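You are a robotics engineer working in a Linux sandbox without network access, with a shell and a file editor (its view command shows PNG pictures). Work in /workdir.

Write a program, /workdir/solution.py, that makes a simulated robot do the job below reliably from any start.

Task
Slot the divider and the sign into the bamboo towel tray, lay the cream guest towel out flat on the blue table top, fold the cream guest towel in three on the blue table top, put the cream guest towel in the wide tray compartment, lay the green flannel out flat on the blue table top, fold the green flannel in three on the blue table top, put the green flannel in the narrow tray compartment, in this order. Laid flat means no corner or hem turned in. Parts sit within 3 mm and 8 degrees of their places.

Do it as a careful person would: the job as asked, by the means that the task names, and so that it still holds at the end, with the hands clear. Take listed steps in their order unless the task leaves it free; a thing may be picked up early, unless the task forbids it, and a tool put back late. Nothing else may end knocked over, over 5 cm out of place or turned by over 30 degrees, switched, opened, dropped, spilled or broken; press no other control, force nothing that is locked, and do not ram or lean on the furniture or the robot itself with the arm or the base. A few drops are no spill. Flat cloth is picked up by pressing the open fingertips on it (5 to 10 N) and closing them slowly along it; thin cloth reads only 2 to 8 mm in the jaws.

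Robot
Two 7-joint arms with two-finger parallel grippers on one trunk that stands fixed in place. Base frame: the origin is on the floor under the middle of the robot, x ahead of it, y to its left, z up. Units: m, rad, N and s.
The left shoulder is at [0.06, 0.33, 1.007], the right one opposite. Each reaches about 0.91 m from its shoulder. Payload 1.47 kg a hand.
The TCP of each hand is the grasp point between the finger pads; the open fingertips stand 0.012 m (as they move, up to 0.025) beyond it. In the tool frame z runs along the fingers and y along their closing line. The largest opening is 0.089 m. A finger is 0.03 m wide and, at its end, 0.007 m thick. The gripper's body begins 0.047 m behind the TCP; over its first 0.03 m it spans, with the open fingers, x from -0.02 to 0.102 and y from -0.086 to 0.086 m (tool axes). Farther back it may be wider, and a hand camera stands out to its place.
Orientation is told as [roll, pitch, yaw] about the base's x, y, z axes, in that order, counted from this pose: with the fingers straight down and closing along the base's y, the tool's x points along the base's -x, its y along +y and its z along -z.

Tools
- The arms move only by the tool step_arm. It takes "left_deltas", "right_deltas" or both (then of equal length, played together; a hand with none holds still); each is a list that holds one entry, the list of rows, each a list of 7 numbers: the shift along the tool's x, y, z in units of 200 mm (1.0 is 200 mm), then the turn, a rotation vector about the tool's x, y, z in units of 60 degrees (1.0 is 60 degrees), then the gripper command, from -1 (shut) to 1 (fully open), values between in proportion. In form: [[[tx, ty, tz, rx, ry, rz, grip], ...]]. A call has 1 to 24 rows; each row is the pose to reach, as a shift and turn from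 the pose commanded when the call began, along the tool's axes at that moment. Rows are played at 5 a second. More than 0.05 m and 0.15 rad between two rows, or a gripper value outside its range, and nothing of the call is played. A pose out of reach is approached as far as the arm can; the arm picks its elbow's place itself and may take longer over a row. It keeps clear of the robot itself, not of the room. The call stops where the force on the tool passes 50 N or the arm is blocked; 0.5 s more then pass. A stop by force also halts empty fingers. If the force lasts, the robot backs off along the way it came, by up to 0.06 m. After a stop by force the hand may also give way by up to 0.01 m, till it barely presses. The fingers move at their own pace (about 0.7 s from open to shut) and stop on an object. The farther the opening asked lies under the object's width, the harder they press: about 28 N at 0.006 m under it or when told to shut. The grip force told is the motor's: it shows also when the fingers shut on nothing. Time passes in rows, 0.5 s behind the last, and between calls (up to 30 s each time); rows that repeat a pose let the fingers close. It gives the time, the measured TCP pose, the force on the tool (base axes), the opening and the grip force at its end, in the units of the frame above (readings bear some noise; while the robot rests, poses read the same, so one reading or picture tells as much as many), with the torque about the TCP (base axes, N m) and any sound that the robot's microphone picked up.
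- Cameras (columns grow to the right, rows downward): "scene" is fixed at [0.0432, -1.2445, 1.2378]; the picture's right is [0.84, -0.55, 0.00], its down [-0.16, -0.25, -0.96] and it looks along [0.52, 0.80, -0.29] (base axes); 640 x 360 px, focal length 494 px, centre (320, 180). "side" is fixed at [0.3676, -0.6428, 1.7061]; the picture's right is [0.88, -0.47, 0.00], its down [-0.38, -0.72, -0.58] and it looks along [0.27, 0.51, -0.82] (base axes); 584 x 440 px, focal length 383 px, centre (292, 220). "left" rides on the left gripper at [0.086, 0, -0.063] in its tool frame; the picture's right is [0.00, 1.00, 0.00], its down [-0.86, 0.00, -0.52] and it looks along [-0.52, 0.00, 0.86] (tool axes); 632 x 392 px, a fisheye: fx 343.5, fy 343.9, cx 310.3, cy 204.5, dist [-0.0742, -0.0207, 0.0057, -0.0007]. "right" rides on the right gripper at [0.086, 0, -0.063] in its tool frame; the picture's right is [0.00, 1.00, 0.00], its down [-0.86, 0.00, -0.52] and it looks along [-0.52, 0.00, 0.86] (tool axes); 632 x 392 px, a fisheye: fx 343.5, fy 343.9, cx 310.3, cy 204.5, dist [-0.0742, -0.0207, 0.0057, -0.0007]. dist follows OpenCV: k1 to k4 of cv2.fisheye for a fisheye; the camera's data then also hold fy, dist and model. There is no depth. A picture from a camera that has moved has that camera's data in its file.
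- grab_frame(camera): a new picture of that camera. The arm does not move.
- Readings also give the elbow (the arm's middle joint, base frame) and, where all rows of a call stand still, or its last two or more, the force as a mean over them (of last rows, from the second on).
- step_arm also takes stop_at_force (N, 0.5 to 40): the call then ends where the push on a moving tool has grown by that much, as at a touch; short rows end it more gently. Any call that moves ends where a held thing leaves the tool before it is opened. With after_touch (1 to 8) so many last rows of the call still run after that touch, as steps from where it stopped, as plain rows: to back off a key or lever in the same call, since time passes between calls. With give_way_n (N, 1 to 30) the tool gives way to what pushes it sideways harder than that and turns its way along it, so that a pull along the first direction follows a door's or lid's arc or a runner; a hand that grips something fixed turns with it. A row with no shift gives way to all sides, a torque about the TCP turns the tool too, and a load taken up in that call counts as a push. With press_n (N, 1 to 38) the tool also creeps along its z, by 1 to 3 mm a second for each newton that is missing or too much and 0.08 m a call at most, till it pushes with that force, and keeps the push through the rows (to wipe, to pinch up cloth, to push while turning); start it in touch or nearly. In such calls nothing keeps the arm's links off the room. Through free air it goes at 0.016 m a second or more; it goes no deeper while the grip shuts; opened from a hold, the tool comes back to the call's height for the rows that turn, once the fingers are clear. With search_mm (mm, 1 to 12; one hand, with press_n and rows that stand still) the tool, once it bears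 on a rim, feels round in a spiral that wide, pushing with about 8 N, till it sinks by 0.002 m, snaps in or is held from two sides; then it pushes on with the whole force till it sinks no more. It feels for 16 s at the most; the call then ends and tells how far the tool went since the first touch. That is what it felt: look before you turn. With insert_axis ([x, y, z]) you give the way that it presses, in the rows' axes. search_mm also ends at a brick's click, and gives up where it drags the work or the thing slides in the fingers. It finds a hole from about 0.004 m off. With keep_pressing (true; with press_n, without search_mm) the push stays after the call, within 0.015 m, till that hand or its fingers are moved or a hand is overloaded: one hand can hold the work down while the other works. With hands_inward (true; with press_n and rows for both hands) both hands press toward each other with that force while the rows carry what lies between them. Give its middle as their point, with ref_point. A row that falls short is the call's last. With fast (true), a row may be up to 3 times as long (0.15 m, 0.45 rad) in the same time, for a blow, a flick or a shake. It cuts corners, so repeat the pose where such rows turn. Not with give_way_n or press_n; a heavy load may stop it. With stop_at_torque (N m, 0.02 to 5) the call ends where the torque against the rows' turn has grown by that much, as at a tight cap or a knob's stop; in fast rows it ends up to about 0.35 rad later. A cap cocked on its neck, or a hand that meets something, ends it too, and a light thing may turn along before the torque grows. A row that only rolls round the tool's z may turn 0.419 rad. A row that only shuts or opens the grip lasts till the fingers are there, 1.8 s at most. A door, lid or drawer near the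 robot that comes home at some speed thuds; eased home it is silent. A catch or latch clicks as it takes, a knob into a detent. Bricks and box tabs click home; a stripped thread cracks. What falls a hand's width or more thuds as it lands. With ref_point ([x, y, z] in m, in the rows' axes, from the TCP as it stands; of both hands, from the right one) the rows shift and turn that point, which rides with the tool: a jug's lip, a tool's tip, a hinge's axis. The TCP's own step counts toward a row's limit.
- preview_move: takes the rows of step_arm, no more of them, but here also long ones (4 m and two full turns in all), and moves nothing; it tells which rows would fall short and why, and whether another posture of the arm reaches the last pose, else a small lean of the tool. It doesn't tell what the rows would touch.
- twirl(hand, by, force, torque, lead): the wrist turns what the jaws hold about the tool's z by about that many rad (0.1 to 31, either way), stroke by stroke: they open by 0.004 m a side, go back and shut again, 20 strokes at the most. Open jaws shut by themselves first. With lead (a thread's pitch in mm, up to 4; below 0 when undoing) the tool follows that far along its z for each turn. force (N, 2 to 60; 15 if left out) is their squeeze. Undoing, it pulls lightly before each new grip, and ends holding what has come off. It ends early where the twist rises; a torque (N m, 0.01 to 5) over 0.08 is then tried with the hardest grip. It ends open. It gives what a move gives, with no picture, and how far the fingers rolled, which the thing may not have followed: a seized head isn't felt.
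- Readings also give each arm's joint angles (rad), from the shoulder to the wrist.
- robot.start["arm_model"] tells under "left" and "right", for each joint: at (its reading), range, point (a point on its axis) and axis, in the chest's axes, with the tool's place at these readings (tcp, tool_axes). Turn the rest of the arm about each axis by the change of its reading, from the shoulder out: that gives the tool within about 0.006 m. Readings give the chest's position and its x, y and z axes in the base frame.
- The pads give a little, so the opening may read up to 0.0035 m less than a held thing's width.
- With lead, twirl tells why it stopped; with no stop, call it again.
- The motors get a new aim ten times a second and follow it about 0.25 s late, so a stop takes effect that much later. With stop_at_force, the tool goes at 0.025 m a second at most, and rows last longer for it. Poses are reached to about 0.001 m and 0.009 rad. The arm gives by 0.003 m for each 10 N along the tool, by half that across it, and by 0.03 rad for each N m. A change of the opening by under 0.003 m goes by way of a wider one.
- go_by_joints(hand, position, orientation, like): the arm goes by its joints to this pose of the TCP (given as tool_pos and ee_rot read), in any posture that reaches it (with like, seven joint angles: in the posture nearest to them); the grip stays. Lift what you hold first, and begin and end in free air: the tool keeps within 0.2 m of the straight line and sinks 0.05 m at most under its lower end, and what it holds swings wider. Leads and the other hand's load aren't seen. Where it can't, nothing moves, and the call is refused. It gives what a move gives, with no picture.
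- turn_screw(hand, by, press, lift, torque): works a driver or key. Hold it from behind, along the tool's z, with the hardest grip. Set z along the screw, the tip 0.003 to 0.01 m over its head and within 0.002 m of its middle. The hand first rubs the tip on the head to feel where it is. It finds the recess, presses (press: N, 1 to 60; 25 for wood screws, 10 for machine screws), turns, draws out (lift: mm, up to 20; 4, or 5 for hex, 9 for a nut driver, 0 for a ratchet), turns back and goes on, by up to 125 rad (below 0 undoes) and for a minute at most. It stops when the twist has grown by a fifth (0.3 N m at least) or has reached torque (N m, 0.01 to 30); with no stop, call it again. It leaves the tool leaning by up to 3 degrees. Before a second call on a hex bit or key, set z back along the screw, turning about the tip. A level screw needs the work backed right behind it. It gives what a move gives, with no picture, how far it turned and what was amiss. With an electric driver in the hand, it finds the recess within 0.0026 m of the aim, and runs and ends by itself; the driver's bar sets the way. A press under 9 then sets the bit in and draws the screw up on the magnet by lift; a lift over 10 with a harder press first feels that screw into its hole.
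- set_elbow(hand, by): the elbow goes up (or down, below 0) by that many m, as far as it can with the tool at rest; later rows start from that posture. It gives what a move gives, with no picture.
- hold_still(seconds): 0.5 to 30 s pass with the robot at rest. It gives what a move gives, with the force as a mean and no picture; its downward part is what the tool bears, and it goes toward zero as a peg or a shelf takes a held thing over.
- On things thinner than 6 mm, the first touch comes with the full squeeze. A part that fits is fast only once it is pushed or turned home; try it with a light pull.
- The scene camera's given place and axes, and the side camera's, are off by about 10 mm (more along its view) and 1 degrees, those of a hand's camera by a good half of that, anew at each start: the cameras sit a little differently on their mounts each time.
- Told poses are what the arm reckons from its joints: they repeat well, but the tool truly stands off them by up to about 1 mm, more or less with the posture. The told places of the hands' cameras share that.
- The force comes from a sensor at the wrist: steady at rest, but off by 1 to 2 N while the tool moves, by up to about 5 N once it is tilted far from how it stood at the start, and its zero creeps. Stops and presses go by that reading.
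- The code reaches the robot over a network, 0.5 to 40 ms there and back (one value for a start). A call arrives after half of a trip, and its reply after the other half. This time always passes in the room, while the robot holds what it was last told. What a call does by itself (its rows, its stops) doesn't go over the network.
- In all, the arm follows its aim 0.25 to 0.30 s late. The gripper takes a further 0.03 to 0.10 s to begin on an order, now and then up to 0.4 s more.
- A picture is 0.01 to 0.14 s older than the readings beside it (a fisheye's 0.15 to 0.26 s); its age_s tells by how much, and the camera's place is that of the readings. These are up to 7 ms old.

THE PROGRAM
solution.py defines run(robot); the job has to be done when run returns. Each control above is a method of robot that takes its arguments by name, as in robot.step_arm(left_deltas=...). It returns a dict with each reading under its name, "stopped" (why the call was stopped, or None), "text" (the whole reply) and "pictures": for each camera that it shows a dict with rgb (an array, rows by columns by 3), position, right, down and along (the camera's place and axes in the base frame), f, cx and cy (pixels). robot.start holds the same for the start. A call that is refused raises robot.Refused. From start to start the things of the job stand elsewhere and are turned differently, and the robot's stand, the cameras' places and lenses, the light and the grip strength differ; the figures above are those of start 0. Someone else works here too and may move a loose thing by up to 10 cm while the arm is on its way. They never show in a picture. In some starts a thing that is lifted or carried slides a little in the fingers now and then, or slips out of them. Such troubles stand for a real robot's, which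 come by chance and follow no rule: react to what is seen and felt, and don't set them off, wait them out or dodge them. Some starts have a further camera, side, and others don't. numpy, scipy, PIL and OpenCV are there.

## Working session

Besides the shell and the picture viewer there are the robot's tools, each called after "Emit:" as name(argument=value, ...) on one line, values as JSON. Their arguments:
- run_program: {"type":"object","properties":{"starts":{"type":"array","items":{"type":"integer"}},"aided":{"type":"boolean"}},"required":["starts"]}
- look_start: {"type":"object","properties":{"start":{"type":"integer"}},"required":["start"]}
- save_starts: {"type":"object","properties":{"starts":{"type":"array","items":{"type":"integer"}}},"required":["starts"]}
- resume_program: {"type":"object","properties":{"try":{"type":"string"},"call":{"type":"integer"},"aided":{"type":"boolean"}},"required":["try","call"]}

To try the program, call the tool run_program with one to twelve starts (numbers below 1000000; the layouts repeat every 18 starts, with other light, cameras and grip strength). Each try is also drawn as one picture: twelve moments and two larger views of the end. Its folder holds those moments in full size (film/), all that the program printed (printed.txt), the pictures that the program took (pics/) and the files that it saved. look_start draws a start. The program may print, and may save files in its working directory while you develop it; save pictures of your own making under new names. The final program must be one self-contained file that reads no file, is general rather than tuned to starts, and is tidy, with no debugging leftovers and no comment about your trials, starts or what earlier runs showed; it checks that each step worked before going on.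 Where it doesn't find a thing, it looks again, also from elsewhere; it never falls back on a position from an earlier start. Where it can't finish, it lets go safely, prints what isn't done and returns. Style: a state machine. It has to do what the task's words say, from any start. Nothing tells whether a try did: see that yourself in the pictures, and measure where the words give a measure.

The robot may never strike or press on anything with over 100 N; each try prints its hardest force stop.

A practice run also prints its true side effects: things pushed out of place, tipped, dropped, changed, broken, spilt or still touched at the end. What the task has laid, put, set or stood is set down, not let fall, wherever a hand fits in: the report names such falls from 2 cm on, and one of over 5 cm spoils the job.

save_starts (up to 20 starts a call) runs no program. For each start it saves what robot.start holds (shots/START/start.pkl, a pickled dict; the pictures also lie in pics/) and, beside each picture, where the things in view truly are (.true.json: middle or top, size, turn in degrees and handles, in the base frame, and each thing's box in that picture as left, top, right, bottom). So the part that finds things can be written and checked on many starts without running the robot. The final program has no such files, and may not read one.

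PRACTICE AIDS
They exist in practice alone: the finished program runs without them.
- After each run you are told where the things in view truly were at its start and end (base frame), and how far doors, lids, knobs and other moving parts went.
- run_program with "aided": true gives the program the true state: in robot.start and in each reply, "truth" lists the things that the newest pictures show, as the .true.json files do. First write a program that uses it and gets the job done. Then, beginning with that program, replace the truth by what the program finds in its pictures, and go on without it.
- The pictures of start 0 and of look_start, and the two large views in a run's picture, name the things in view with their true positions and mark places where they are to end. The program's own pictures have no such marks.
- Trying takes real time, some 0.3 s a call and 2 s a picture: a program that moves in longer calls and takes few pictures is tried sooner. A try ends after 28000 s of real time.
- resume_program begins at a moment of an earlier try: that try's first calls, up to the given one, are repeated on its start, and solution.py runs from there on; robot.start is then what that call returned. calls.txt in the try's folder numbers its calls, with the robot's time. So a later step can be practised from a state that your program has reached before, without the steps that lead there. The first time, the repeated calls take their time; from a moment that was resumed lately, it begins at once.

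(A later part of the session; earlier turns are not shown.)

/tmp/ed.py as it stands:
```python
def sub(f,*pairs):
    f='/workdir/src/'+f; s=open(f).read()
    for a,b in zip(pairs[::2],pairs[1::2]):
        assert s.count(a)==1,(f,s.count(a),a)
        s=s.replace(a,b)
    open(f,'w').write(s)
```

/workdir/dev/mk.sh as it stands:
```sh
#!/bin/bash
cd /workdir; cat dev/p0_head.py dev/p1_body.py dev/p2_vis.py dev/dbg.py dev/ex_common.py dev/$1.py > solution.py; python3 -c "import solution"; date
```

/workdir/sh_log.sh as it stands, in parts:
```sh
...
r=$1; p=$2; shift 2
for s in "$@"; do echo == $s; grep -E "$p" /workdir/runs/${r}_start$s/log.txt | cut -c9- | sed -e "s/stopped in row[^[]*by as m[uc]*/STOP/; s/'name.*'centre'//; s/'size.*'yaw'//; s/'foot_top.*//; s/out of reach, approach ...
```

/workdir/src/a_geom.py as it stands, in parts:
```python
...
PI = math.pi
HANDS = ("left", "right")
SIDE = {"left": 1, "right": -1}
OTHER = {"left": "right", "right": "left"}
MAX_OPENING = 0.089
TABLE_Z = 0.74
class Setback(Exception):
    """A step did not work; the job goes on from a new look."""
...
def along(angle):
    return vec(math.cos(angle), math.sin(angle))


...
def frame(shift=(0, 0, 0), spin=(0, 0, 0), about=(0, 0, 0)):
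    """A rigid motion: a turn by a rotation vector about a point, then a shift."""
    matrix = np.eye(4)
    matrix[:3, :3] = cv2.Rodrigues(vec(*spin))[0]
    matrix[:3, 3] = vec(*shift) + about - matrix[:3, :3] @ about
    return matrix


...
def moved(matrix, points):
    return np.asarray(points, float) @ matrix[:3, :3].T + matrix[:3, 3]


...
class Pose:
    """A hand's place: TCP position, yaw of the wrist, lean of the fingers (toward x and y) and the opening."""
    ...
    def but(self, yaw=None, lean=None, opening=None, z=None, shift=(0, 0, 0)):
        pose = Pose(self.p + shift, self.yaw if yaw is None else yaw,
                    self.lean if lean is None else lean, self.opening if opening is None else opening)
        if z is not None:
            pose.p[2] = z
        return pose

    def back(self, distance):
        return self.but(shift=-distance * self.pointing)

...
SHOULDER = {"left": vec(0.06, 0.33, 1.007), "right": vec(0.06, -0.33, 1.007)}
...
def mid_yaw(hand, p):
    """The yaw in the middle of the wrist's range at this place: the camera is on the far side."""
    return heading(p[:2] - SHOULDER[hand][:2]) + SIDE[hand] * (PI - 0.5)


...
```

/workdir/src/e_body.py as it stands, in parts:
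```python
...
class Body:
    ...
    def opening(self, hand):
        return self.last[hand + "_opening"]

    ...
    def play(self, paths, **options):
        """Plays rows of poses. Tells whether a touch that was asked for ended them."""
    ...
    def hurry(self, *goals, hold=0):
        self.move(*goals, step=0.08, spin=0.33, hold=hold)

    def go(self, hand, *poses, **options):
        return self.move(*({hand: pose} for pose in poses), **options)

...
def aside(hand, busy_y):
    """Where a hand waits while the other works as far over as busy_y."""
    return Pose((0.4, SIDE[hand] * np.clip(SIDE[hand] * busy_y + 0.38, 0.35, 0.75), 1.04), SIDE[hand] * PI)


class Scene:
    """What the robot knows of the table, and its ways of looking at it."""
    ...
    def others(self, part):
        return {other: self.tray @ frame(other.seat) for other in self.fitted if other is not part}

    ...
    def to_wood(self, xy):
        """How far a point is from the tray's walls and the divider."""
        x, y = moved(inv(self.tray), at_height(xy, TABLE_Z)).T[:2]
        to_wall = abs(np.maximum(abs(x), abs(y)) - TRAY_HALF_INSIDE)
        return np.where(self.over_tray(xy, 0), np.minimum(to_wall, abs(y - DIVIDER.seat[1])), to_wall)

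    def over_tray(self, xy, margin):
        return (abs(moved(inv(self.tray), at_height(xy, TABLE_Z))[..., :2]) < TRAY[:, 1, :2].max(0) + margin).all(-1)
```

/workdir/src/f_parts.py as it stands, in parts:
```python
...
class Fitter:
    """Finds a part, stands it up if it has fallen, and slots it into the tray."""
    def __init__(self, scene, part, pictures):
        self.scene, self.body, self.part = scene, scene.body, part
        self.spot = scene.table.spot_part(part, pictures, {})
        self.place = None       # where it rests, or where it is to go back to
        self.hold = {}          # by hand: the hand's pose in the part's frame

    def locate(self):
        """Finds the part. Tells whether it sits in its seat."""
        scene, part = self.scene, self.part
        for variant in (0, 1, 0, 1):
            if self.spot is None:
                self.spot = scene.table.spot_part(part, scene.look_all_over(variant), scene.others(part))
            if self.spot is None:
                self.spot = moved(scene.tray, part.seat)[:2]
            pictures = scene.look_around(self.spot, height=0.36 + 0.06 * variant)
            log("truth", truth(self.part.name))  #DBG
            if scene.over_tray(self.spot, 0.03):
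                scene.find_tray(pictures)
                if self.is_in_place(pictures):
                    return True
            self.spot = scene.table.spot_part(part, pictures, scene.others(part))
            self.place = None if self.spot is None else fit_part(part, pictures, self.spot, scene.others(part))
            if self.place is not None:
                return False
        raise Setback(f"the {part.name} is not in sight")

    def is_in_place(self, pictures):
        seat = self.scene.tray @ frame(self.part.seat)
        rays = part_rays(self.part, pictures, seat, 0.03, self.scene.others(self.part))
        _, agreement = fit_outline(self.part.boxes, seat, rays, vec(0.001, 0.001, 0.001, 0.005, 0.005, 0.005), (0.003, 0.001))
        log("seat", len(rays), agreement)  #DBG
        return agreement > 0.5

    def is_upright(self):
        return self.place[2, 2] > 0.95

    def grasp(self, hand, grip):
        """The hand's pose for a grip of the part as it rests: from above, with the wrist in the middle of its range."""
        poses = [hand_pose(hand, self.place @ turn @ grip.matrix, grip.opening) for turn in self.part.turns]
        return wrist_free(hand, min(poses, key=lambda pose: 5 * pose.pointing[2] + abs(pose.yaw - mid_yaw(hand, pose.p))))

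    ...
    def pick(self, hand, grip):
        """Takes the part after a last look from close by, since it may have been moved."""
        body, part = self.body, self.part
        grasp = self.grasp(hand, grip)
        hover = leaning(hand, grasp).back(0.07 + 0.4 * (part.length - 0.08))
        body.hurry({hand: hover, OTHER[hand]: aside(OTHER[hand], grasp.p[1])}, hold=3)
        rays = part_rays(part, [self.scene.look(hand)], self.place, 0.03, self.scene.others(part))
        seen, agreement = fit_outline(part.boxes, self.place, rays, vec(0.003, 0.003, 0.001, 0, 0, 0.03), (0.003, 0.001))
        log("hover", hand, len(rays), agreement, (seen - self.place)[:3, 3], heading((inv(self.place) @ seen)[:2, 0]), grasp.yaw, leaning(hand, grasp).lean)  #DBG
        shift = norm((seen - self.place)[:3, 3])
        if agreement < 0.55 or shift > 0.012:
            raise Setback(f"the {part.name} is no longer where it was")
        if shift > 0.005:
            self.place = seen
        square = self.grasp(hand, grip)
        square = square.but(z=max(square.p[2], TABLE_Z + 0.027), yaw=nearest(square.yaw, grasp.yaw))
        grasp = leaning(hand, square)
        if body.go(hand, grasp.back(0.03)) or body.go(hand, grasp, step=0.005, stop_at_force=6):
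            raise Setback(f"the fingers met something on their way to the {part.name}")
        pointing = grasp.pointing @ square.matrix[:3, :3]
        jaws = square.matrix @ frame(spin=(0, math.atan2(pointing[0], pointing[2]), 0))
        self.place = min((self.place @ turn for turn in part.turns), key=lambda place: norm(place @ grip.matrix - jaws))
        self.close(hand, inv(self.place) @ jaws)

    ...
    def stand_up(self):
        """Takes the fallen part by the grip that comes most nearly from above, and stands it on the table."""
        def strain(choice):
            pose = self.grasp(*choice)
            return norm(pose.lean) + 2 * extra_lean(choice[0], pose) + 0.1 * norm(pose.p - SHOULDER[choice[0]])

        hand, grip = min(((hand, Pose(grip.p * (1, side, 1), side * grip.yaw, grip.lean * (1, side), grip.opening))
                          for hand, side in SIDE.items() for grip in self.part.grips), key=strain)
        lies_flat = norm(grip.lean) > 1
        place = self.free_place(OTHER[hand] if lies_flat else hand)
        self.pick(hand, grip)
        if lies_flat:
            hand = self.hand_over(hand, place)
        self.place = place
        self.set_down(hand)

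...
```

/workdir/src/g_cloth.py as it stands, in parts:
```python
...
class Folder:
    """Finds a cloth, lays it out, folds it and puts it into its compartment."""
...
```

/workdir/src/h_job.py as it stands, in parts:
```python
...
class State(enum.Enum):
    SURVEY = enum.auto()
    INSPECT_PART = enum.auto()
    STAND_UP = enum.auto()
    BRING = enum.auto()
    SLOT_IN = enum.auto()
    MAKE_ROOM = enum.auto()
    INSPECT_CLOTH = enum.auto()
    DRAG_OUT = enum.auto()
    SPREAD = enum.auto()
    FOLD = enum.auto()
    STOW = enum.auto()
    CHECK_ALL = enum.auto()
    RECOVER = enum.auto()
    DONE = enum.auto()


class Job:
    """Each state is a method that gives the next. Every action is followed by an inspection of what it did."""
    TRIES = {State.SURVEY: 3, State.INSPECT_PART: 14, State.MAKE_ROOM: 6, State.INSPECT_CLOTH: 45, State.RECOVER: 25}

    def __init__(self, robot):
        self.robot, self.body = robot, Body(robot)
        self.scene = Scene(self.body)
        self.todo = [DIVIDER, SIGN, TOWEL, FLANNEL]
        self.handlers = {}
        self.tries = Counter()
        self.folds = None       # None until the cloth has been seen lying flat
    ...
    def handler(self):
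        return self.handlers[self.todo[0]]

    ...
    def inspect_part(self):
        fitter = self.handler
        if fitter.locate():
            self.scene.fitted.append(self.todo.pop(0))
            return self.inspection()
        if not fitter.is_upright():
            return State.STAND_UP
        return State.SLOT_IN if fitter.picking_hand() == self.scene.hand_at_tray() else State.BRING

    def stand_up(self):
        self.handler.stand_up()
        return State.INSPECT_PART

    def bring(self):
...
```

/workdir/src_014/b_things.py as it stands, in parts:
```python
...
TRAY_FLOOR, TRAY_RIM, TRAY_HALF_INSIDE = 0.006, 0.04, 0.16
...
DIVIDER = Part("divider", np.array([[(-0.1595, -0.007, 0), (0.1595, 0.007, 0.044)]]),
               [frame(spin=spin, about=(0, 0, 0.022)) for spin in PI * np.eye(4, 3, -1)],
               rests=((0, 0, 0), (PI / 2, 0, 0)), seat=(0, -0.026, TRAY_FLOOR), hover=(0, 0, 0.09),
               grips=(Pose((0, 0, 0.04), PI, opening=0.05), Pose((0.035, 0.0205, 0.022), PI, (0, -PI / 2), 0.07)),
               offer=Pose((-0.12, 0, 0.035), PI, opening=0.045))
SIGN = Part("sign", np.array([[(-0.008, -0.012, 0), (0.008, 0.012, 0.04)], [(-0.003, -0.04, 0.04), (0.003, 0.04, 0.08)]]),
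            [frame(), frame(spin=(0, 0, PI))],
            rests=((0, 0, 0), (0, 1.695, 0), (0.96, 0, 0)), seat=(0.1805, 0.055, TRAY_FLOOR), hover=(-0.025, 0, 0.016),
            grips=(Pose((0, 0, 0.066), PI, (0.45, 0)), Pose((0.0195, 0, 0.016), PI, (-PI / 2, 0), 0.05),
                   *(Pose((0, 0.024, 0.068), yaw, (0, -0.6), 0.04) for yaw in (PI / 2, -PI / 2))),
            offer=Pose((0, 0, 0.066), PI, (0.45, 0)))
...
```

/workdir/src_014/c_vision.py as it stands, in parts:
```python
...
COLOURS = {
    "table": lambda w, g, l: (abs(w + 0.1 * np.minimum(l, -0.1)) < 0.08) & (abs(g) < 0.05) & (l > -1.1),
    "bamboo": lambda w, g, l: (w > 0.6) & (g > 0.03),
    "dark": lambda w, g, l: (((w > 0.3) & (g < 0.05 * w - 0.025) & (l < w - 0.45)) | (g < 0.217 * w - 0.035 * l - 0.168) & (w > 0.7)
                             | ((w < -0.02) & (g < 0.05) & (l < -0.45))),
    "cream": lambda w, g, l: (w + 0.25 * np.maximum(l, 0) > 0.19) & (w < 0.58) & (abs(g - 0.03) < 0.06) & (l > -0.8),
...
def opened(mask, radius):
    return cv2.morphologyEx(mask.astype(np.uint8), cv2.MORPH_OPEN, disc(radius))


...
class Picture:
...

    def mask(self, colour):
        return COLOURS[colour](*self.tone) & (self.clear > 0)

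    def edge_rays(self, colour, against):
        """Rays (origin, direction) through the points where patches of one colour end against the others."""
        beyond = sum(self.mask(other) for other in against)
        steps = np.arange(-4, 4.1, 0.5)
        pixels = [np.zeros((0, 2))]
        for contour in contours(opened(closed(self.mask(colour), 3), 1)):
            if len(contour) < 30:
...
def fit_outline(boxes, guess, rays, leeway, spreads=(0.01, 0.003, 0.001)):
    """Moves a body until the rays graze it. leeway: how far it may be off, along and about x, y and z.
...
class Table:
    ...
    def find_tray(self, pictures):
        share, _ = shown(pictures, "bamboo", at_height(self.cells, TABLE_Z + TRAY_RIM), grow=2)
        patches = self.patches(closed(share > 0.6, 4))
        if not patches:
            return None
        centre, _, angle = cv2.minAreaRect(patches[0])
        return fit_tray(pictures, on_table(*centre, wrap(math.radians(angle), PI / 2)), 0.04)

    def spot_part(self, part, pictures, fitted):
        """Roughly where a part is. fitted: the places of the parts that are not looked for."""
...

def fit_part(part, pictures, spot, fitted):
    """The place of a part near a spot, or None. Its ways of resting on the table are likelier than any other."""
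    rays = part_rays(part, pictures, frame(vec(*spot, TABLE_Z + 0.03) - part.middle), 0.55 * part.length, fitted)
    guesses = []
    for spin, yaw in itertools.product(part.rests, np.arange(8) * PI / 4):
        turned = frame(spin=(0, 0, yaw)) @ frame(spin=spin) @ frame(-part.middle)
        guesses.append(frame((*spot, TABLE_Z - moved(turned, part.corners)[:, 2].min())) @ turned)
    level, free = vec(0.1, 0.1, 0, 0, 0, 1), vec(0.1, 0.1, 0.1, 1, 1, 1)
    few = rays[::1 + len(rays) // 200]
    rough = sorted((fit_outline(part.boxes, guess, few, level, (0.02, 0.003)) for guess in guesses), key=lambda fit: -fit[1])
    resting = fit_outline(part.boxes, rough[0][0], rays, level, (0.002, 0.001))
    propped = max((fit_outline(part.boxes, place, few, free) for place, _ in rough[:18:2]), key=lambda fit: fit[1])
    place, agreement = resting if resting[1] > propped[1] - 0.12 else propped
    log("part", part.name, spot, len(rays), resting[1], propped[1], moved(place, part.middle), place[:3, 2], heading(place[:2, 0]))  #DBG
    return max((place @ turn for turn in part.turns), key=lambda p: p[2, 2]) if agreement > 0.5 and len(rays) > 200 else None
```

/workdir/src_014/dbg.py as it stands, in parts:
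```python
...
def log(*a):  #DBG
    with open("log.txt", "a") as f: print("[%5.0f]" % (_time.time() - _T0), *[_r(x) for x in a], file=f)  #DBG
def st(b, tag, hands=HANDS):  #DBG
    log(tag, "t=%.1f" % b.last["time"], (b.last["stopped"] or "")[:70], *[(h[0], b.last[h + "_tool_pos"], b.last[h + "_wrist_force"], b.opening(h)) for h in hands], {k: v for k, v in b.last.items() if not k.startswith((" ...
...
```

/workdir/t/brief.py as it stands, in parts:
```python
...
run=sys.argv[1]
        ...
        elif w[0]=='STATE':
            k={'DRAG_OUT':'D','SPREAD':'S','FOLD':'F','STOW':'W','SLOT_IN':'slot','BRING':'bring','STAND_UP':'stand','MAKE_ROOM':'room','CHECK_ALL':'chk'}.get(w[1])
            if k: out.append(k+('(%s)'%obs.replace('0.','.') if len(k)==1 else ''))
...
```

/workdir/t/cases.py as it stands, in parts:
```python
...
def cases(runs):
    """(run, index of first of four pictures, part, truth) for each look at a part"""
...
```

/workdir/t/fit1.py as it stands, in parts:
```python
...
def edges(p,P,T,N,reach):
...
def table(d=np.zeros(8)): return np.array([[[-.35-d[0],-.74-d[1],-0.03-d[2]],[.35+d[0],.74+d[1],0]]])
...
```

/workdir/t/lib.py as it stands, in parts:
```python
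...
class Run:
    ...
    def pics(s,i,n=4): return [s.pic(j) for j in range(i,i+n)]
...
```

View /workdir/pics/m.png

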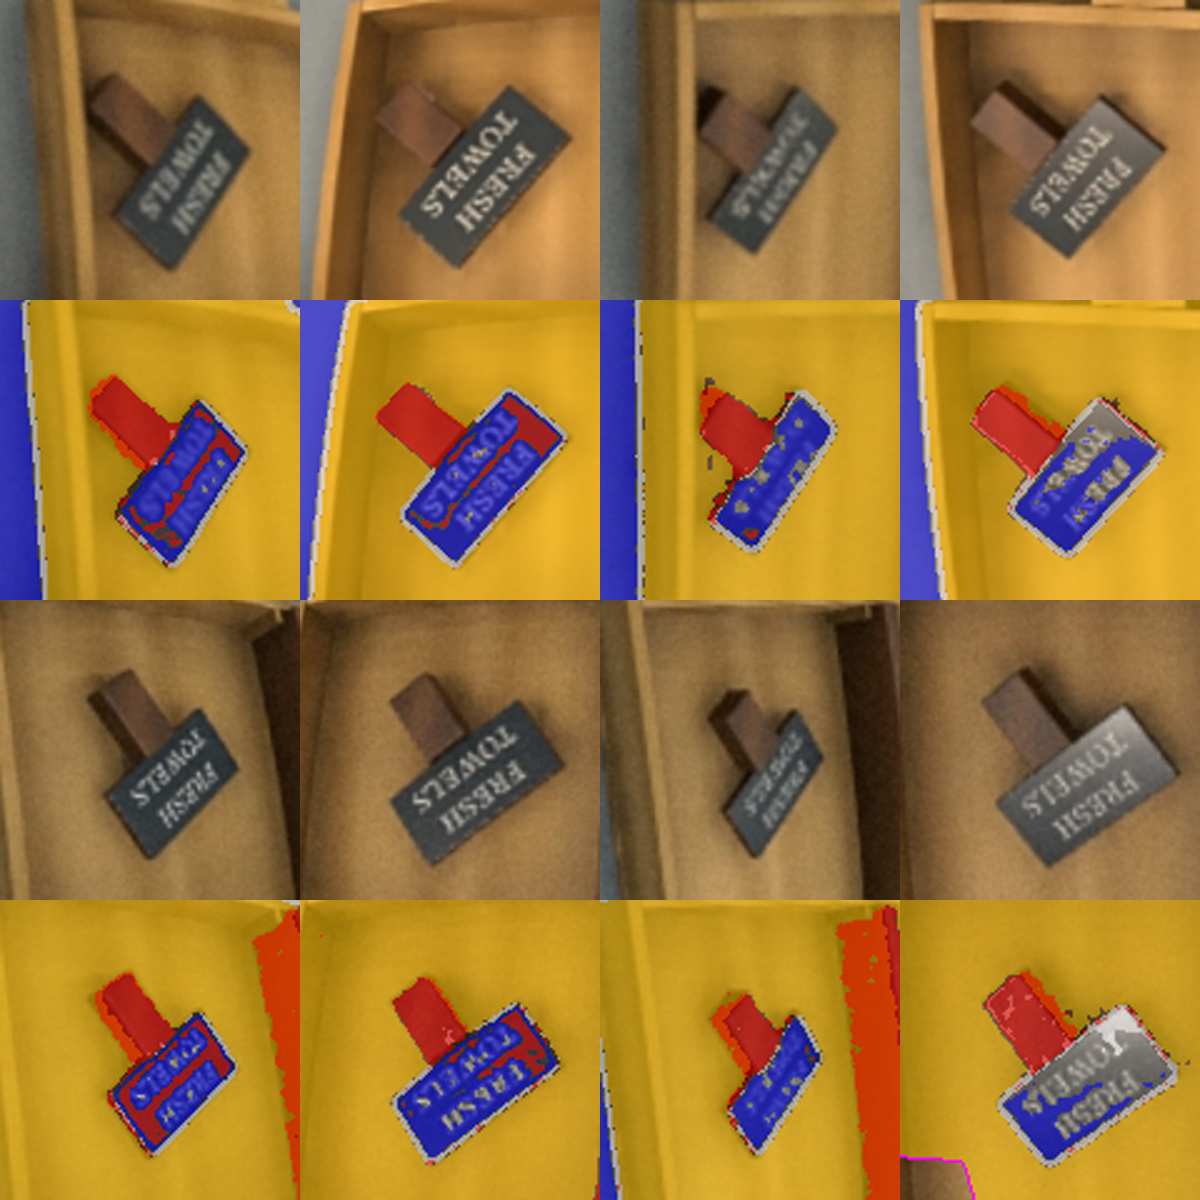

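```bash
cd /workdir && cp -r src src_016 && python3 - <<'E'
import sys; sys.path.insert(0,'t')
from ed import sub
sub('c_vision.py','''    def mask(self, colour):
        return COLOURS[colour](*self.tone) & (self.clear > 0)
''','''    def mask(self, colour):
        mask = COLOURS[colour](*self.tone)
        if colour == "dark":
            # The sign's face can shine like the table top; amid bamboo, all that is not cloth belongs to a part.
            bamboo = self.mask("bamboo")
            holes = ndimage.binary_fill_holes(bamboo) & ~bamboo
            mask |= holes & ~ndimage.binary_propagation(opened(self.mask("cream") | self.mask("green"), 8), mask=holes)
        return mask & (self.clear > 0)
''',
'''def fit_part(part, pictures, spot, fitted):
    """The place of a part near a spot, or None. Its ways of resting on the table are likelier than any other."""
''','''def fit_part(part, pictures, spot, floor, fitted):
    """The place of a part near a spot, or None. Its ways of resting on the floor there are likelier than any other."""
''','frame((*spot, TABLE_Z - moved(turned','frame((*spot, floor - moved(turned')
sub('f_parts.py','''            self.place = None if self.spot is None else fit_part(part, pictures, self.spot, scene.others(part))
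            if self.place is not None:
                return False
''','''            if self.spot is not None:
                floor = TABLE_Z + TRAY_FLOOR * scene.over_tray(self.spot, -0.01)
                self.place = fit_part(part, pictures, self.spot, floor, scene.others(part))
                if self.place is not None:
                    return False
''')
E
cat > /tmp/a.py <<'E'
import sys; sys.path.insert(0,'/workdir/t')
from cases import *
import lib; out=[]; lib.log=lambda *a: out.append(a)
for r,i,part,t in cases(['016']):
    sc=Scene(None); sc.table=r.table; sc.tray=r.tray; sc.fitted=[DIVIDER] if part is SIGN else []
    c=np.array(t['centre']); key=(r.dir,part.name,tuple(c.round(2)))
    if key in globals().setdefault('seen',set()) or (t['tilt']<3 and not sc.over_tray(c[:2],0.03)) or (r.dir.endswith('39') and part is SIGN): continue
    seen.add(key); P=r.pics(i); txt=''
    if sc.over_tray(c[:2],0.03):
        sc.find_tray(P); f=Fitter.__new__(Fitter); f.scene=sc; f.part=part; ok=f.is_in_place(P); txt='seat %d %.2f'%out[-1][1:]
        if ok: print(r.dir[-2:],part.name[0],txt,end=' | '); continue
    spot=r.table.spot_part(part,P,sc.others(part))
    pl=None if spot is None else fit_part(part,P,spot,TABLE_Z+TRAY_FLOOR*sc.over_tray(spot,-.01),sc.others(part))
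    print('\n',r.dir[-2:],part.name[0],t['tilt'],txt,None if pl is None else ('%d %.2f %.2f'%out[-1][3:6],((moved(pl,part.middle)-c)*1000).round().tolist(),round(math.degrees(math.acos(min(1,pl[2,2]))))),end=' | ')
E
time python3 /tmp/a.py
```

```text
36 d seat 2056 0.80 | 
 36 s 97  ('384 0.84 0.95', [0.0, -0.0, -0.0], 97) | 
 36 s 97  ('473 0.58 0.80', [-0.0, -1.0, 4.0], 97) | 36 s seat 493 0.78 | 
 37 d 6 seat 1711 0.30 ('2119 0.47 0.88', [0.0, 1.0, -1.0], 6) | 37 d seat 1994 0.88 | 37 s seat 481 0.74 | 
 38 d 6 seat 746 0.02 ('2103 0.39 0.81', [2.0, 2.0, 2.0], 7) | 38 d seat 1960 0.81 | 
 38 s 54  ('763 0.80 0.82', [0.0, 1.0, 1.0], 55) | 38 s seat 440 0.77 | 
 39 d 7 seat 153 0.20 ('2651 0.42 0.70', [-1.0, 0.0, 1.0], 7) | 40 d seat 2055 0.97 | 
 40 s 54 seat 68 0.00 ('696 0.76 0.78', [1.0, 2.0, 1.0], 55) | 40 s seat 532 0.87 | 
 42 d 90  ('2300 0.60 0.78', [-2.0, 0.0, 4.0], 81) | 
 42 d 90  ('2330 0.70 0.65', [1.0, 1.0, 0.0], 90) | 42 d seat 1996 0.90 | 
 42 s 54  ('867 0.72 0.75', [-2.0, 2.0, 1.0], 55) | 42 s seat 401 0.76 | 
 43 d 180 seat 1998 0.01 ('1998 0.91 0.99', [-0.0, -0.0, 0.0], 0) | 43 d seat 2019 0.96 | 
 43 s 97 seat 42 0.00 ('780 0.85 0.85', [0.0, -0.0, -0.0], 97) | 
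 43 s 97 seat 43 0.00 ('754 0.83 0.82', [-0.0, 0.0, -0.0], 97) | 
 43 s 97 seat 35 0.00 ('752 0.85 0.86', [0.0, 1.0, -0.0], 97) | 
 43 s 97 seat 52 0.00 ('751 0.86 0.83', [-0.0, -1.0, -0.0], 97) | 
 43 s 97 seat 50 0.00 ('744 0.88 0.89', [-0.0, 0.0, -0.0], 97) | 
 44 d 6 seat 1689 0.14 ('2335 0.47 0.75', [-5.0, -2.0, 2.0], 7) | 44 d seat 2083 0.88 | 
 44 s 97 seat 42 0.00 ('743 0.74 0.86', [0.0, -1.0, 3.0], 93) | 44 s seat 488 0.75 | 
 47 d 6 seat 0 0.00 ('2166 0.59 0.94', [-3.0, -1.0, 1.0], 6) | 47 d seat 2082 0.95 | 
 47 s 60 seat 389 0.31 ('619 0.46 0.76', [-2.0, -1.0, 5.0], 55) | 
 47 s 97  ('405 0.83 0.88', [-3.0, -2.0, -0.0], 97) | 
 47 s 97  ('439 0.85 0.88', [-1.0, -1.0, -0.0], 97) | 47 s seat 544 0.77 | 
 51 d 0 seat 143 0.27 ('2510 0.29 0.84', [1.0, 1.0, -1.0], 0) | 51 d seat 2084 0.92 | 
 51 s 54  ('882 0.79 0.78', [0.0, 0.0, 1.0], 55) | 51 s seat 557 0.83 | 
real	1m28.089s
user	1m5.331s
sys	0m0.583s
```

```bash
cd /workdir && for d in runs/01[45]*; do sed -n '/CHECK_ALL/,$p' $d/log.txt | grep 'seat' | cut -c14- | tr '\n' ' '; echo -n '| '; done; echo; python3 - <<'E'
import sys; sys.path.insert(0,'t')
from ed import sub
sub('c_vision.py','''    resting = fit_outline(part.boxes, rough[0][0], rays, level, (0.002, 0.001))
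''','''    resting = max((fit_outline(part.boxes, place, rays, level, (0.002, 0.001)) for place, _ in rough[:6:2]), key=lambda fit: fit[1])
''')
sub('e_body.py','''        return np.where(self.over_tray(xy, 0), np.minimum''','''        return np.where(self.over_tray(xy, 0) & (DIVIDER in self.fitted), np.minimum''')
sub('f_parts.py','''        return agreement > 0.5

''','''        return agreement > 0.5 and agreement * len(rays) > 1000 * self.part.length

''',
'''        self.hold = {}          # by hand: the hand's pose in the part's frame
''','''        self.hold = {}          # by hand: the hand's pose in the part's frame
        self.balked = False     # whether the fingers found no room round it
''',
'''        if agreement < 0.55 or shift > 0.012:
''','''        at_tray = self.scene.over_tray(self.spot, 0.05)
        if agreement < (0.35 if at_tray else 0.55) or shift > 0.012:
''',
'''        if body.go(hand, grasp.back(0.03)) or body.go(hand, grasp, step=0.005, stop_at_force=6):
''','''        body.go(hand, grasp.back(0.06 if at_tray else 0.03))
        if body.go(hand, grasp, step=0.005, stop_at_force=6):
            self.balked = at_tray
''',
'''    def stand_up(self):
        """Takes the fallen part by the grip that comes most nearly from above, and stands it on the table."""
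        def strain(choice):
''','''    def grip_from_above(self):
        """The hand and the grip that come to the part most nearly from above."""
        def strain(choice):
''',
'''        hand, grip = min(((hand, Pose(grip.p * (1, side, 1), side * grip.yaw, grip.lean * (1, side), grip.opening))
                          for hand, side in SIDE.items() for grip in self.part.grips), key=strain)
''','''        return min(((hand, Pose(grip.p * (1, side, 1), side * grip.yaw, grip.lean * (1, side), grip.opening))
                    for hand, side in SIDE.items() for grip in self.part.grips), key=strain)

    def is_hemmed_in(self):
        return self.balked or norm(self.grasp(*self.grip_from_above()).lean) > 0.8

    def nudge(self):
        """Draws the part away from the tray's walls under the fingertips."""
        body, middle = self.body, moved(self.place, self.part.middle)
        hand = min(HANDS, key=lambda h: norm(middle - SHOULDER[h]))
        shift = max((0.035 * along(angle) for angle in np.arange(16) * PI / 8), key=lambda s: self.scene.to_wood(middle[:2] + s))
        touch = Pose(middle + (0, 0, 0.02), mid_yaw(hand, middle), opening=0.004)
        self.balked = False
        body.hurry({hand: touch.but(z=TABLE_Z + 0.14), OTHER[hand]: aside(OTHER[hand], middle[1])}, hold=1)
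        body.go(hand, touch, step=0.004, stop_at_force=3)
        st(body, "nudge", [hand])  #DBG
        body.play({hand: [body.aim[hand].but(shift=(*(s * shift), 0)) for s in np.linspace(0, 1, 10)]}, press_n=4)
        st(body, "nudged", [hand])  #DBG
        body.go(hand, body.aim[hand].back(0.08))

    def stand_up(self):
        """Stands the fallen part on the table."""
        hand, grip = self.grip_from_above()
''')
sub('b_things.py','(-PI / 2, 0), 0.05),','(-PI / 2, 0), 0.042),')
sub('h_job.py','''    STAND_UP = enum.auto()
''','''    NUDGE = enum.auto()
    STAND_UP = enum.auto()
''','''        if not fitter.is_upright():
''','''        if fitter.is_hemmed_in():
            return State.NUDGE
        if not fitter.is_upright():
''','''    def stand_up(self):
''','''    def nudge(self):
        self.handler.nudge()
        return State.INSPECT_PART

    def stand_up(self):
''','State.INSPECT_PART: 14','State.INSPECT_PART: 18')
E
sed -i "s/'STAND_UP':'stand'/'STAND_UP':'stand','NUDGE':'nudge'/" t/brief.py
sed -n '/DROP divider/,/did not go/p' runs/016_start44/log.txt | grep -E 'part |closed|line|home' | cut -c9- | sed "s/{'name.*'centre'//; s/'size.*'yaw'//; s/'foot_top.*//; s/, /,/g; s/\b0\././g" | cut -c1-170
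```

```text
1373 0.7927 208 0.9155 | 1450 0.8824 270 0.585 | 1210 0.7607 186 0.6982 | 1775 0.8063 256 0.7477 | 1068 0.7761 193 0.8773 | 1470 0.8094 200 0.9013 | 1202 0.5502 213 0.8304 | 1600 0.8143 177 0.941 | 1486 0.7348 260 0.5127 | | 1229 0.784 232 0.6418 | 1265 0.5511 223 0.6418 | 1575 0.8254 216 0.8874 | 1405 0.6885 207 0.9057 | 1474 0.7799 244 0.8727 | | 1512 0.8131 232 0.8472 | 1313 0.5285 217 0.579 | 
part divider [.6125,-.57] 2157 .4833 .8091 [.6141,-.569,.7873] [-.1085,-.0391,.9933] .0376
closed t=75.6  ['r',[.6119,-.5693,.8055],[.6,.2,.1],.0141] 
line [.0,-.0006,-.0026] [.0,-.0004,.0023] 1.0 seen [.6138,-.6034,.8902] tray z .7413 : [.619,-.603,.89],: 90.0,'tilt': 0,
home .0149 t=93.4 stopped in row 6 (right hand): the force on the tool changed by as muc ['r',[.6113,-.6016,.8048],[.6,-.4,.8],.0141] 
line [.0016,-.0001,.0019] [-.0003,-.0753,-.0004] 1.0 seen [.6156,-.6015,.8941] tray z .7415 : [.621,-.6,.893],: 90.0,'tilt': 5,
home .0162 t=110.8 stopped in row 5 (right hand): the force on the tool changed by as muc ['r',[.612,-.6012,.8044],[.0,-.8,.9],.0141] 
```

```bash
cd /workdir && grep -c 'nudge' src/f_parts.py src/h_job.py && python3 - <<'E'
import sys; sys.path.insert(0,'t')
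from ed import sub
sub('f_parts.py','''    def is_in_place(self, pictures):
''','''    def is_in_place(self, pictures):
        """Whether the pictures show it in its seat. Less is asked of a part seen there before, as cloth may hide its edges."""
''','''        return agreement > 0.5 and agreement * len(rays)''','''        return agreement > (0.35 if self.part in self.scene.fitted else 0.5) and agreement * len(rays)''')
E
cat > x/drop_cloth.py <<'E'
LIMIT = 1500
import os
_rng = np.random.default_rng(int.from_bytes(os.urandom(4), "little")); _dropped = set(); _carry = Fitter.carry; _way = Folder.way_in
def _arm(h, hand, name, choose):
    _dropped.add(name); body = h.body; play = body.play
    def p(paths, **o):
        path = paths[hand]; k = int(choose(path)); op = min(MAX_OPENING, body.opening(hand) + 0.02)
        body.play = play
        play({hand: path[:k + 1]}); body.grip([hand], op)
        log("DROP", name, k, len(path), path[k].p)
        raise Setback("dropped for practice")
    body.play = p
def _c(self, hand, place):
    if self.part is SIGN and SIGN.name not in _dropped and self.scene.over_tray(place[:2, 3], 0.03):
        _arm(self, hand, SIGN.name, lambda path: len(path) - 1); self.balked = True
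        place = frame((-_rng.uniform(0.0, 0.05), _rng.uniform(0, 0.09), 0.03), (0, -0.4, 0), place[:3, 3]) @ place
    _carry(self, hand, place)
def _w(self, hand, offset):
    if self.cloth.name not in _dropped:
        _arm(self, hand, self.cloth.name, lambda path: _rng.choice([i for i, q in enumerate(path[:-3]) if self.scene.over_tray(q.p[:2], 0.02)]))
    return _way(self, hand, offset)
Fitter.carry = _c; Folder.way_in = _w
E
./mk.sh x/drop_cloth.py
```

```text
src/f_parts.py:3
src/h_job.py:2
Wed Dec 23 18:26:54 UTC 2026
```

Emit:
run_program(starts=[54,55,57,60,65], aided=true)

```text
start 54: the program ran to its end; ended at 1310 s after 811 calls; force stops 0; side effects: none; picture: runs/017_start54/film.png
truly, at the start (base frame, m): dark divider middle [0.717, -0.055, 0.762], turned 65.0 degrees; towel sign middle [0.7, 0.081, 0.78], turned -89.0 degrees; cream guest towel middle [0.789, 0.413, 0.764], its own corners [[0.762, 0.489, 0.743], [0.729, 0.391, 0.743], [0.803, 0.268, 0.743], [0.764, 0.491, 0.793]], 22% lying open; blue table top top [0.77, -0.05, 0.74], turned -90.0 degrees; wide tray compartment top [0.665, -0.358, 0.746], turned -90.0 degrees; green flannel middle [0.569, 0.388, 0.763], its own corners [[0.605, 0.372, 0.743], [0.556, 0.286, 0.749], [0.491, 0.319, 0.748], [0.657, 0.437, 0.755]], 30% lying open; narrow tray compartment top [0.665, -0.519, 0.746], turned -90.0 degrees; bamboo towel tray middle [0.679, -0.425, 0.76], turned -90.0 degrees
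truly, at the end (base frame, m): dark divider middle [0.659, -0.452, 0.768], turned 90.0 degrees; towel sign middle [0.84, -0.372, 0.786], turned 90.0 degrees; cream guest towel middle [0.656, -0.356, 0.755], its own corners [[0.792, -0.304, 0.756], [0.519, -0.295, 0.764], [0.519, -0.416, 0.762], [0.794, -0.426, 0.769]], 34% lying open; blue table top top [0.77, -0.05, 0.74], turned -90.0 degrees; wide tray compartment top [0.659, -0.359, 0.746], turned -90.0 degrees; green flannel middle [0.658, -0.518, 0.755], its own corners [[0.534, -0.479, 0.769], [0.526, -0.544, 0.761], [0.787, -0.56, 0.755], [0.797, -0.496, 0.777]], 35% lying open; narrow tray compartment top [0.659, -0.52, 0.746], turned -90.0 degrees; bamboo towel tray middle [0.673, -0.427, 0.76], turned -90.0 degrees; towel tray leaflet middle [1.002, -0.066, 0.873], turned -92.0 degrees
SLOT_IN: stopped in row 11 (right hand): the held thing left the tool; the commanded pose is now the measured one
STOW: dropped for practice
STOW: dropped for practice

start 55: the program ran to its end; ended at 1020 s after 729 calls; force stops 0; side effects: none; picture: runs/017_start55/film.png
truly, at the start (base frame, m): dark divider middle [0.572, -0.202, 0.762], turned -54.0 degrees; towel sign middle [0.768, -0.022, 0.78], turned -113.0 degrees; cream guest towel middle [0.664, 0.152, 0.763], its own corners [[0.668, 0.233, 0.743], [0.597, 0.155, 0.743], [0.61, 0.015, 0.743], [0.667, 0.235, 0.78]], 23% lying open; blue table top top [0.67, -0.25, 0.74], turned -90.0 degrees; wide tray compartment top [0.565, -0.558, 0.746], turned -90.0 degrees; green flannel middle [0.447, 0.072, 0.761], its own corners [[0.494, 0.057, 0.744], [0.455, -0.027, 0.743], [0.385, -0.011, 0.747], [0.519, 0.12, 0.745]],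 30% lying open; narrow tray compartment top [0.565, -0.719, 0.746], turned -90.0 degrees; bamboo towel tray middle [0.579, -0.625, 0.76], turned -90.0 degrees
truly, at the end (base frame, m): dark divider middle [0.561, -0.652, 0.768], turned -90.0 degrees; towel sign middle [0.742, -0.572, 0.786], turned -90.0 degrees; cream guest towel middle [0.561, -0.561, 0.758], its own corners [[0.707, -0.493, 0.752], [0.431, -0.496, 0.762], [0.428, -0.604, 0.772], [0.693, -0.618, 0.759]], 32% lying open; blue table top top [0.67, -0.25, 0.74], turned -90.0 degrees; wide tray compartment top [0.561, -0.559, 0.746], turned -90.0 degrees; green flannel middle [0.652, -0.466, 0.796], its own corners [[0.667, -0.514, 0.766], [0.655, -0.452, 0.766], [0.718, -0.476, 0.779], [0.71, -0.462, 0.766]], 17% lying open; narrow tray compartment top [0.561, -0.72, 0.746], turned -90.0 degrees; bamboo towel tray middle [0.575, -0.626, 0.76], turned -90.0 degrees; towel tray leaflet middle [0.909, -0.25, 0.873], turned -90.0 degrees
SLOT_IN: dropped for practice
STOW: dropped for practice
DRAG_OUT: a pinch missed the green flannel
STOW: dropped for practice
DRAG_OUT: the green flannel is out of reach
DRAG_OUT: the green flannel is out of reach
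DRAG_OUT: the green flannel is out of reach
DRAG_OUT: the green flannel is out of reach
DRAG_OUT: the green flannel is out of reach
DRAG_OUT: the green flannel is out of reach
DRAG_OUT: the green flannel is out of reach
DRAG_OUT: the green flannel is out of reach
DRAG_OUT: the green flannel is out of reach
DRAG_OUT: the green flannel is out of reach
DRAG_OUT: the green flannel is out of reach
DRAG_OUT: the green flannel is out of reach
DRAG_OUT: the green flannel is out of reach
DRAG_OUT: the green flannel is out of reach
DRAG_OUT: the green flannel is out of reach
DRAG_OUT: the green flannel is out of reach
DRAG_OUT: the green flannel is out of reach
DRAG_OUT: the green flannel is out of reach
DRAG_OUT: the green flannel is out of reach
DRAG_OUT: the green flannel is out of reach
DRAG_OUT: the green flannel is out of reach
DRAG_OUT: the green flannel is out of reach
DRAG_OUT: the green flannel is out of reach
DRAG_OUT: the green flannel is out of reach
Not done: the green flannel is not in its place in the tray

start 57: the program ran to its end; ended at 1505 s after 1044 calls; force stops 0; side effects: none; picture: runs/017_start57/film.png
truly, at the start (base frame, m): dark divider middle [0.661, 0.114, 0.762], turned -123.0 degrees; towel sign middle [0.711, 0.328, 0.78], turned -129.0 degrees; cream guest towel middle [0.676, 0.612, 0.765], its own corners [[0.664, 0.687, 0.743], [0.606, 0.601, 0.743], [0.663, 0.467, 0.743], [0.655, 0.691, 0.793]], 23% lying open; blue table top top [0.67, 0.15, 0.74], turned -90.0 degrees; wide tray compartment top [0.565, -0.158, 0.746], turned -90.0 degrees; green flannel middle [0.455, 0.505, 0.762], its own corners [[0.492, 0.482, 0.744], [0.429, 0.413, 0.745], [0.365, 0.444, 0.746], [0.548, 0.532, 0.755]], 30%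 lying open; narrow tray compartment top [0.565, -0.319, 0.746], turned -90.0 degrees; bamboo towel tray middle [0.579, -0.225, 0.76], turned -90.0 degrees
truly, at the end (base frame, m): dark divider middle [0.565, -0.251, 0.768], turned 90.0 degrees; towel sign middle [0.746, -0.17, 0.786], turned -90.0 degrees; cream guest towel middle [0.562, -0.153, 0.756], its own corners [[0.698, -0.094, 0.757], [0.423, -0.098, 0.757], [0.43, -0.22, 0.771], [0.702, -0.217, 0.774]], 34% lying open; blue table top top [0.67, 0.15, 0.74], turned -90.0 degrees; wide tray compartment top [0.565, -0.157, 0.746], turned -90.0 degrees; green flannel middle [0.631, -0.096, 0.799], its own corners [[0.718, -0.085, 0.816], [0.654, -0.13, 0.764], [0.664, -0.058, 0.782], [0.652, -0.089, 0.836]], 16% lying open; narrow tray compartment top [0.565, -0.318, 0.746], turned -90.0 degrees; bamboo towel tray middle [0.579, -0.225, 0.76], turned -90.0 degrees
SLOT_IN: dropped for practice
STOW: dropped for practice
SPREAD: a pinch missed the cream guest towel
SPREAD: a pinch missed the cream guest towel
STOW: dropped for practice
INSPECT_CLOTH: the green flannel is not in sight
INSPECT_CLOTH: the green flannel is not in sight
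INSPECT_CLOTH: the green flannel is not in sight
INSPECT_CLOTH: the green flannel is not in sight
INSPECT_CLOTH: the green flannel is not in sight
INSPECT_CLOTH: the green flannel is not in sight
INSPECT_CLOTH: the green flannel is not in sight
Not done: the green flannel is not in its place in the tray

start 60: the program ran to its end; ended at 1192 s after 740 calls; force stops 0; side effects: none; picture: runs/017_start60/film.png
truly, at the start (base frame, m): dark divider middle [0.493, -0.42, 0.762], turned -51.0 degrees; towel sign middle [0.571, -0.18, 0.78], turned -72.0 degrees; cream guest towel middle [0.571, 0.1, 0.763], its own corners [[0.569, 0.171, 0.743], [0.505, 0.091, 0.743], [0.546, -0.045, 0.743], [0.555, 0.177, 0.788]], 23% lying open; blue table top top [0.57, -0.35, 0.74], turned -90.0 degrees; wide tray compartment top [0.465, -0.658, 0.746], turned -90.0 degrees; green flannel middle [0.384, -0.011, 0.761], its own corners [[0.426, -0.021, 0.744], [0.391, -0.108, 0.744], [0.322, -0.093, 0.747], [0.463, 0.048, 0.752]], 29% lying open; narrow tray compartment top [0.465, -0.819, 0.746], turned -90.0 degrees; bamboo towel tray middle [0.479, -0.725, 0.76], turned -90.0 degrees; towel tray leaflet middle [0.789, -0.423, 0.873], turned -88.0 degrees
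truly, at the end (base frame, m): dark divider middle [0.459, -0.749, 0.768], turned -90.0 degrees; towel sign middle [0.64, -0.669, 0.786], turned -90.0 degrees; cream guest towel middle [0.464, -0.662, 0.757], its own corners [[0.6, -0.59, 0.761], [0.327, -0.598, 0.762], [0.329, -0.722, 0.758], [0.587, -0.697, 0.773]], 32% lying open; blue table top top [0.57, -0.35, 0.74], turned -90.0 degrees; wide tray compartment top [0.459, -0.656, 0.746], turned -90.0 degrees; green flannel middle [0.465, -0.809, 0.757], its own corners [[0.599, -0.848, 0.773], [0.599, -0.786, 0.756], [0.346, -0.779, 0.755], [0.343, -0.843, 0.774]], 32% lying open; narrow tray compartment top [0.458, -0.817, 0.746], turned -90.0 degrees; bamboo towel tray middle [0.473, -0.723, 0.76], turned -90.0 degrees; towel tray leaflet middle [0.789, -0.423, 0.873], turned -88.0 degrees
SLOT_IN: dropped for practice
MAKE_ROOM: a pose was out of reach
STOW: dropped for practice
STOW: dropped for practice

start 65: the program ran to its end; ended at 1339 s after 899 calls; force stops 0; side effects: none; picture: runs/017_start65/film.png
truly, at the start (base frame, m): dark divider middle [0.552, -0.02, 0.762], turned 20.0 degrees; towel sign middle [0.574, 0.202, 0.78], turned -59.0 degrees; cream guest towel middle [0.615, 0.402, 0.763], its own corners [[0.618, 0.483, 0.743], [0.547, 0.405, 0.743], [0.56, 0.265, 0.743], [0.617, 0.485, 0.78]], 23% lying open; blue table top top [0.62, 0.0, 0.74], turned -90.0 degrees; wide tray compartment top [0.515, -0.308, 0.746], turned -90.0 degrees; green flannel middle [0.407, 0.434, 0.763], its own corners [[0.451, 0.443, 0.746], [0.446, 0.347, 0.746], [0.384, 0.33, 0.746], [0.453, 0.518, 0.752]], 30% lying open; narrow tray compartment top [0.515, -0.469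, 0.746], turned -90.0 degrees; bamboo towel tray middle [0.529, -0.375, 0.76], turned -90.0 degrees; towel tray leaflet middle [0.829, 0.05, 0.873], turned -98.0 degrees
truly, at the end (base frame, m): dark divider middle [0.508, -0.415, 0.768], turned -92.0 degrees; towel sign middle [0.692, -0.339, 0.786], turned -92.0 degrees; cream guest towel middle [0.513, -0.313, 0.757], its own corners [[0.639, -0.266, 0.766], [0.379, -0.282, 0.755], [0.38, -0.375, 0.762], [0.65, -0.381, 0.778]], 33% lying open; blue table top top [0.62, 0.0, 0.74], turned -90.0 degrees; wide tray compartment top [0.512, -0.322, 0.746], turned -92.0 degrees; green flannel middle [0.513, -0.478, 0.758], its own corners [[0.643, -0.456, 0.765], [0.636, -0.518, 0.753], [0.382, -0.517, 0.758], [0.387, -0.462, 0.757]], 34% lying open; narrow tray compartment top [0.507, -0.483, 0.746], turned -92.0 degrees; bamboo towel tray middle [0.524, -0.39, 0.76], turned -92.0 degrees
SLOT_IN: dropped for practice
STAND_UP: the fingers met something on their way to the sign
STOW: dropped for practice
STOW: dropped for practice
SPREAD: a pinch missed the green flannel
SPREAD: a pinch missed the green flannel
SPREAD: a pinch missed the green flannel
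SPREAD: a pinch missed the green flannel
SPREAD: a pinch missed the green flannel
SPREAD: a pinch missed the green flannel
SPREAD: a pinch missed the green flannel
SPREAD: a pinch missed the green flannel
SPREAD: a pinch missed the green flannel
SPREAD: a pinch missed the green flannel
```

```bash
cd /workdir && ls && wc -l src/*.py && cat mk.sh && ls tries* runs* 2>/dev/null | head -40
```

```text
cl.sh
dev
mk.sh
pics
runs
sh_log.sh
shots
solution.py
src
src_013
src_014
src_016
start0
t
x
  192 src/a_geom.py
   55 src/b_things.py
  300 src/c_vision.py
  108 src/d_shape.py
   41 src/dbg.py
  231 src/e_body.py
  278 src/f_parts.py
  335 src/g_cloth.py
  173 src/h_job.py
 1713 total
#!/bin/bash
# mk.sh [extra.py] : development build
cd /workdir; cat src/a_*.py src/dbg.py src/[b-z]_*.py $1 > solution.py; python3 -c "import solution"; date
runs:
002_start7
003_start7
004_start0
004_start11
004_start7
004_start9
005_start0
005_start11
005_start12
005_start7
006_start12
007_start12
008_start12
009_start11
009_start13
009_start2
009_start4
009_start6
010_start0
010_start1
010_start11
010_start12
010_start13
010_start2
010_start3
010_start4
010_start6
010_start7
010_start8
010_start9
011_start0
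011_start2
011_start3
011_start4
011_start8
011_start9
012_start0
012_start2
012_start3
```

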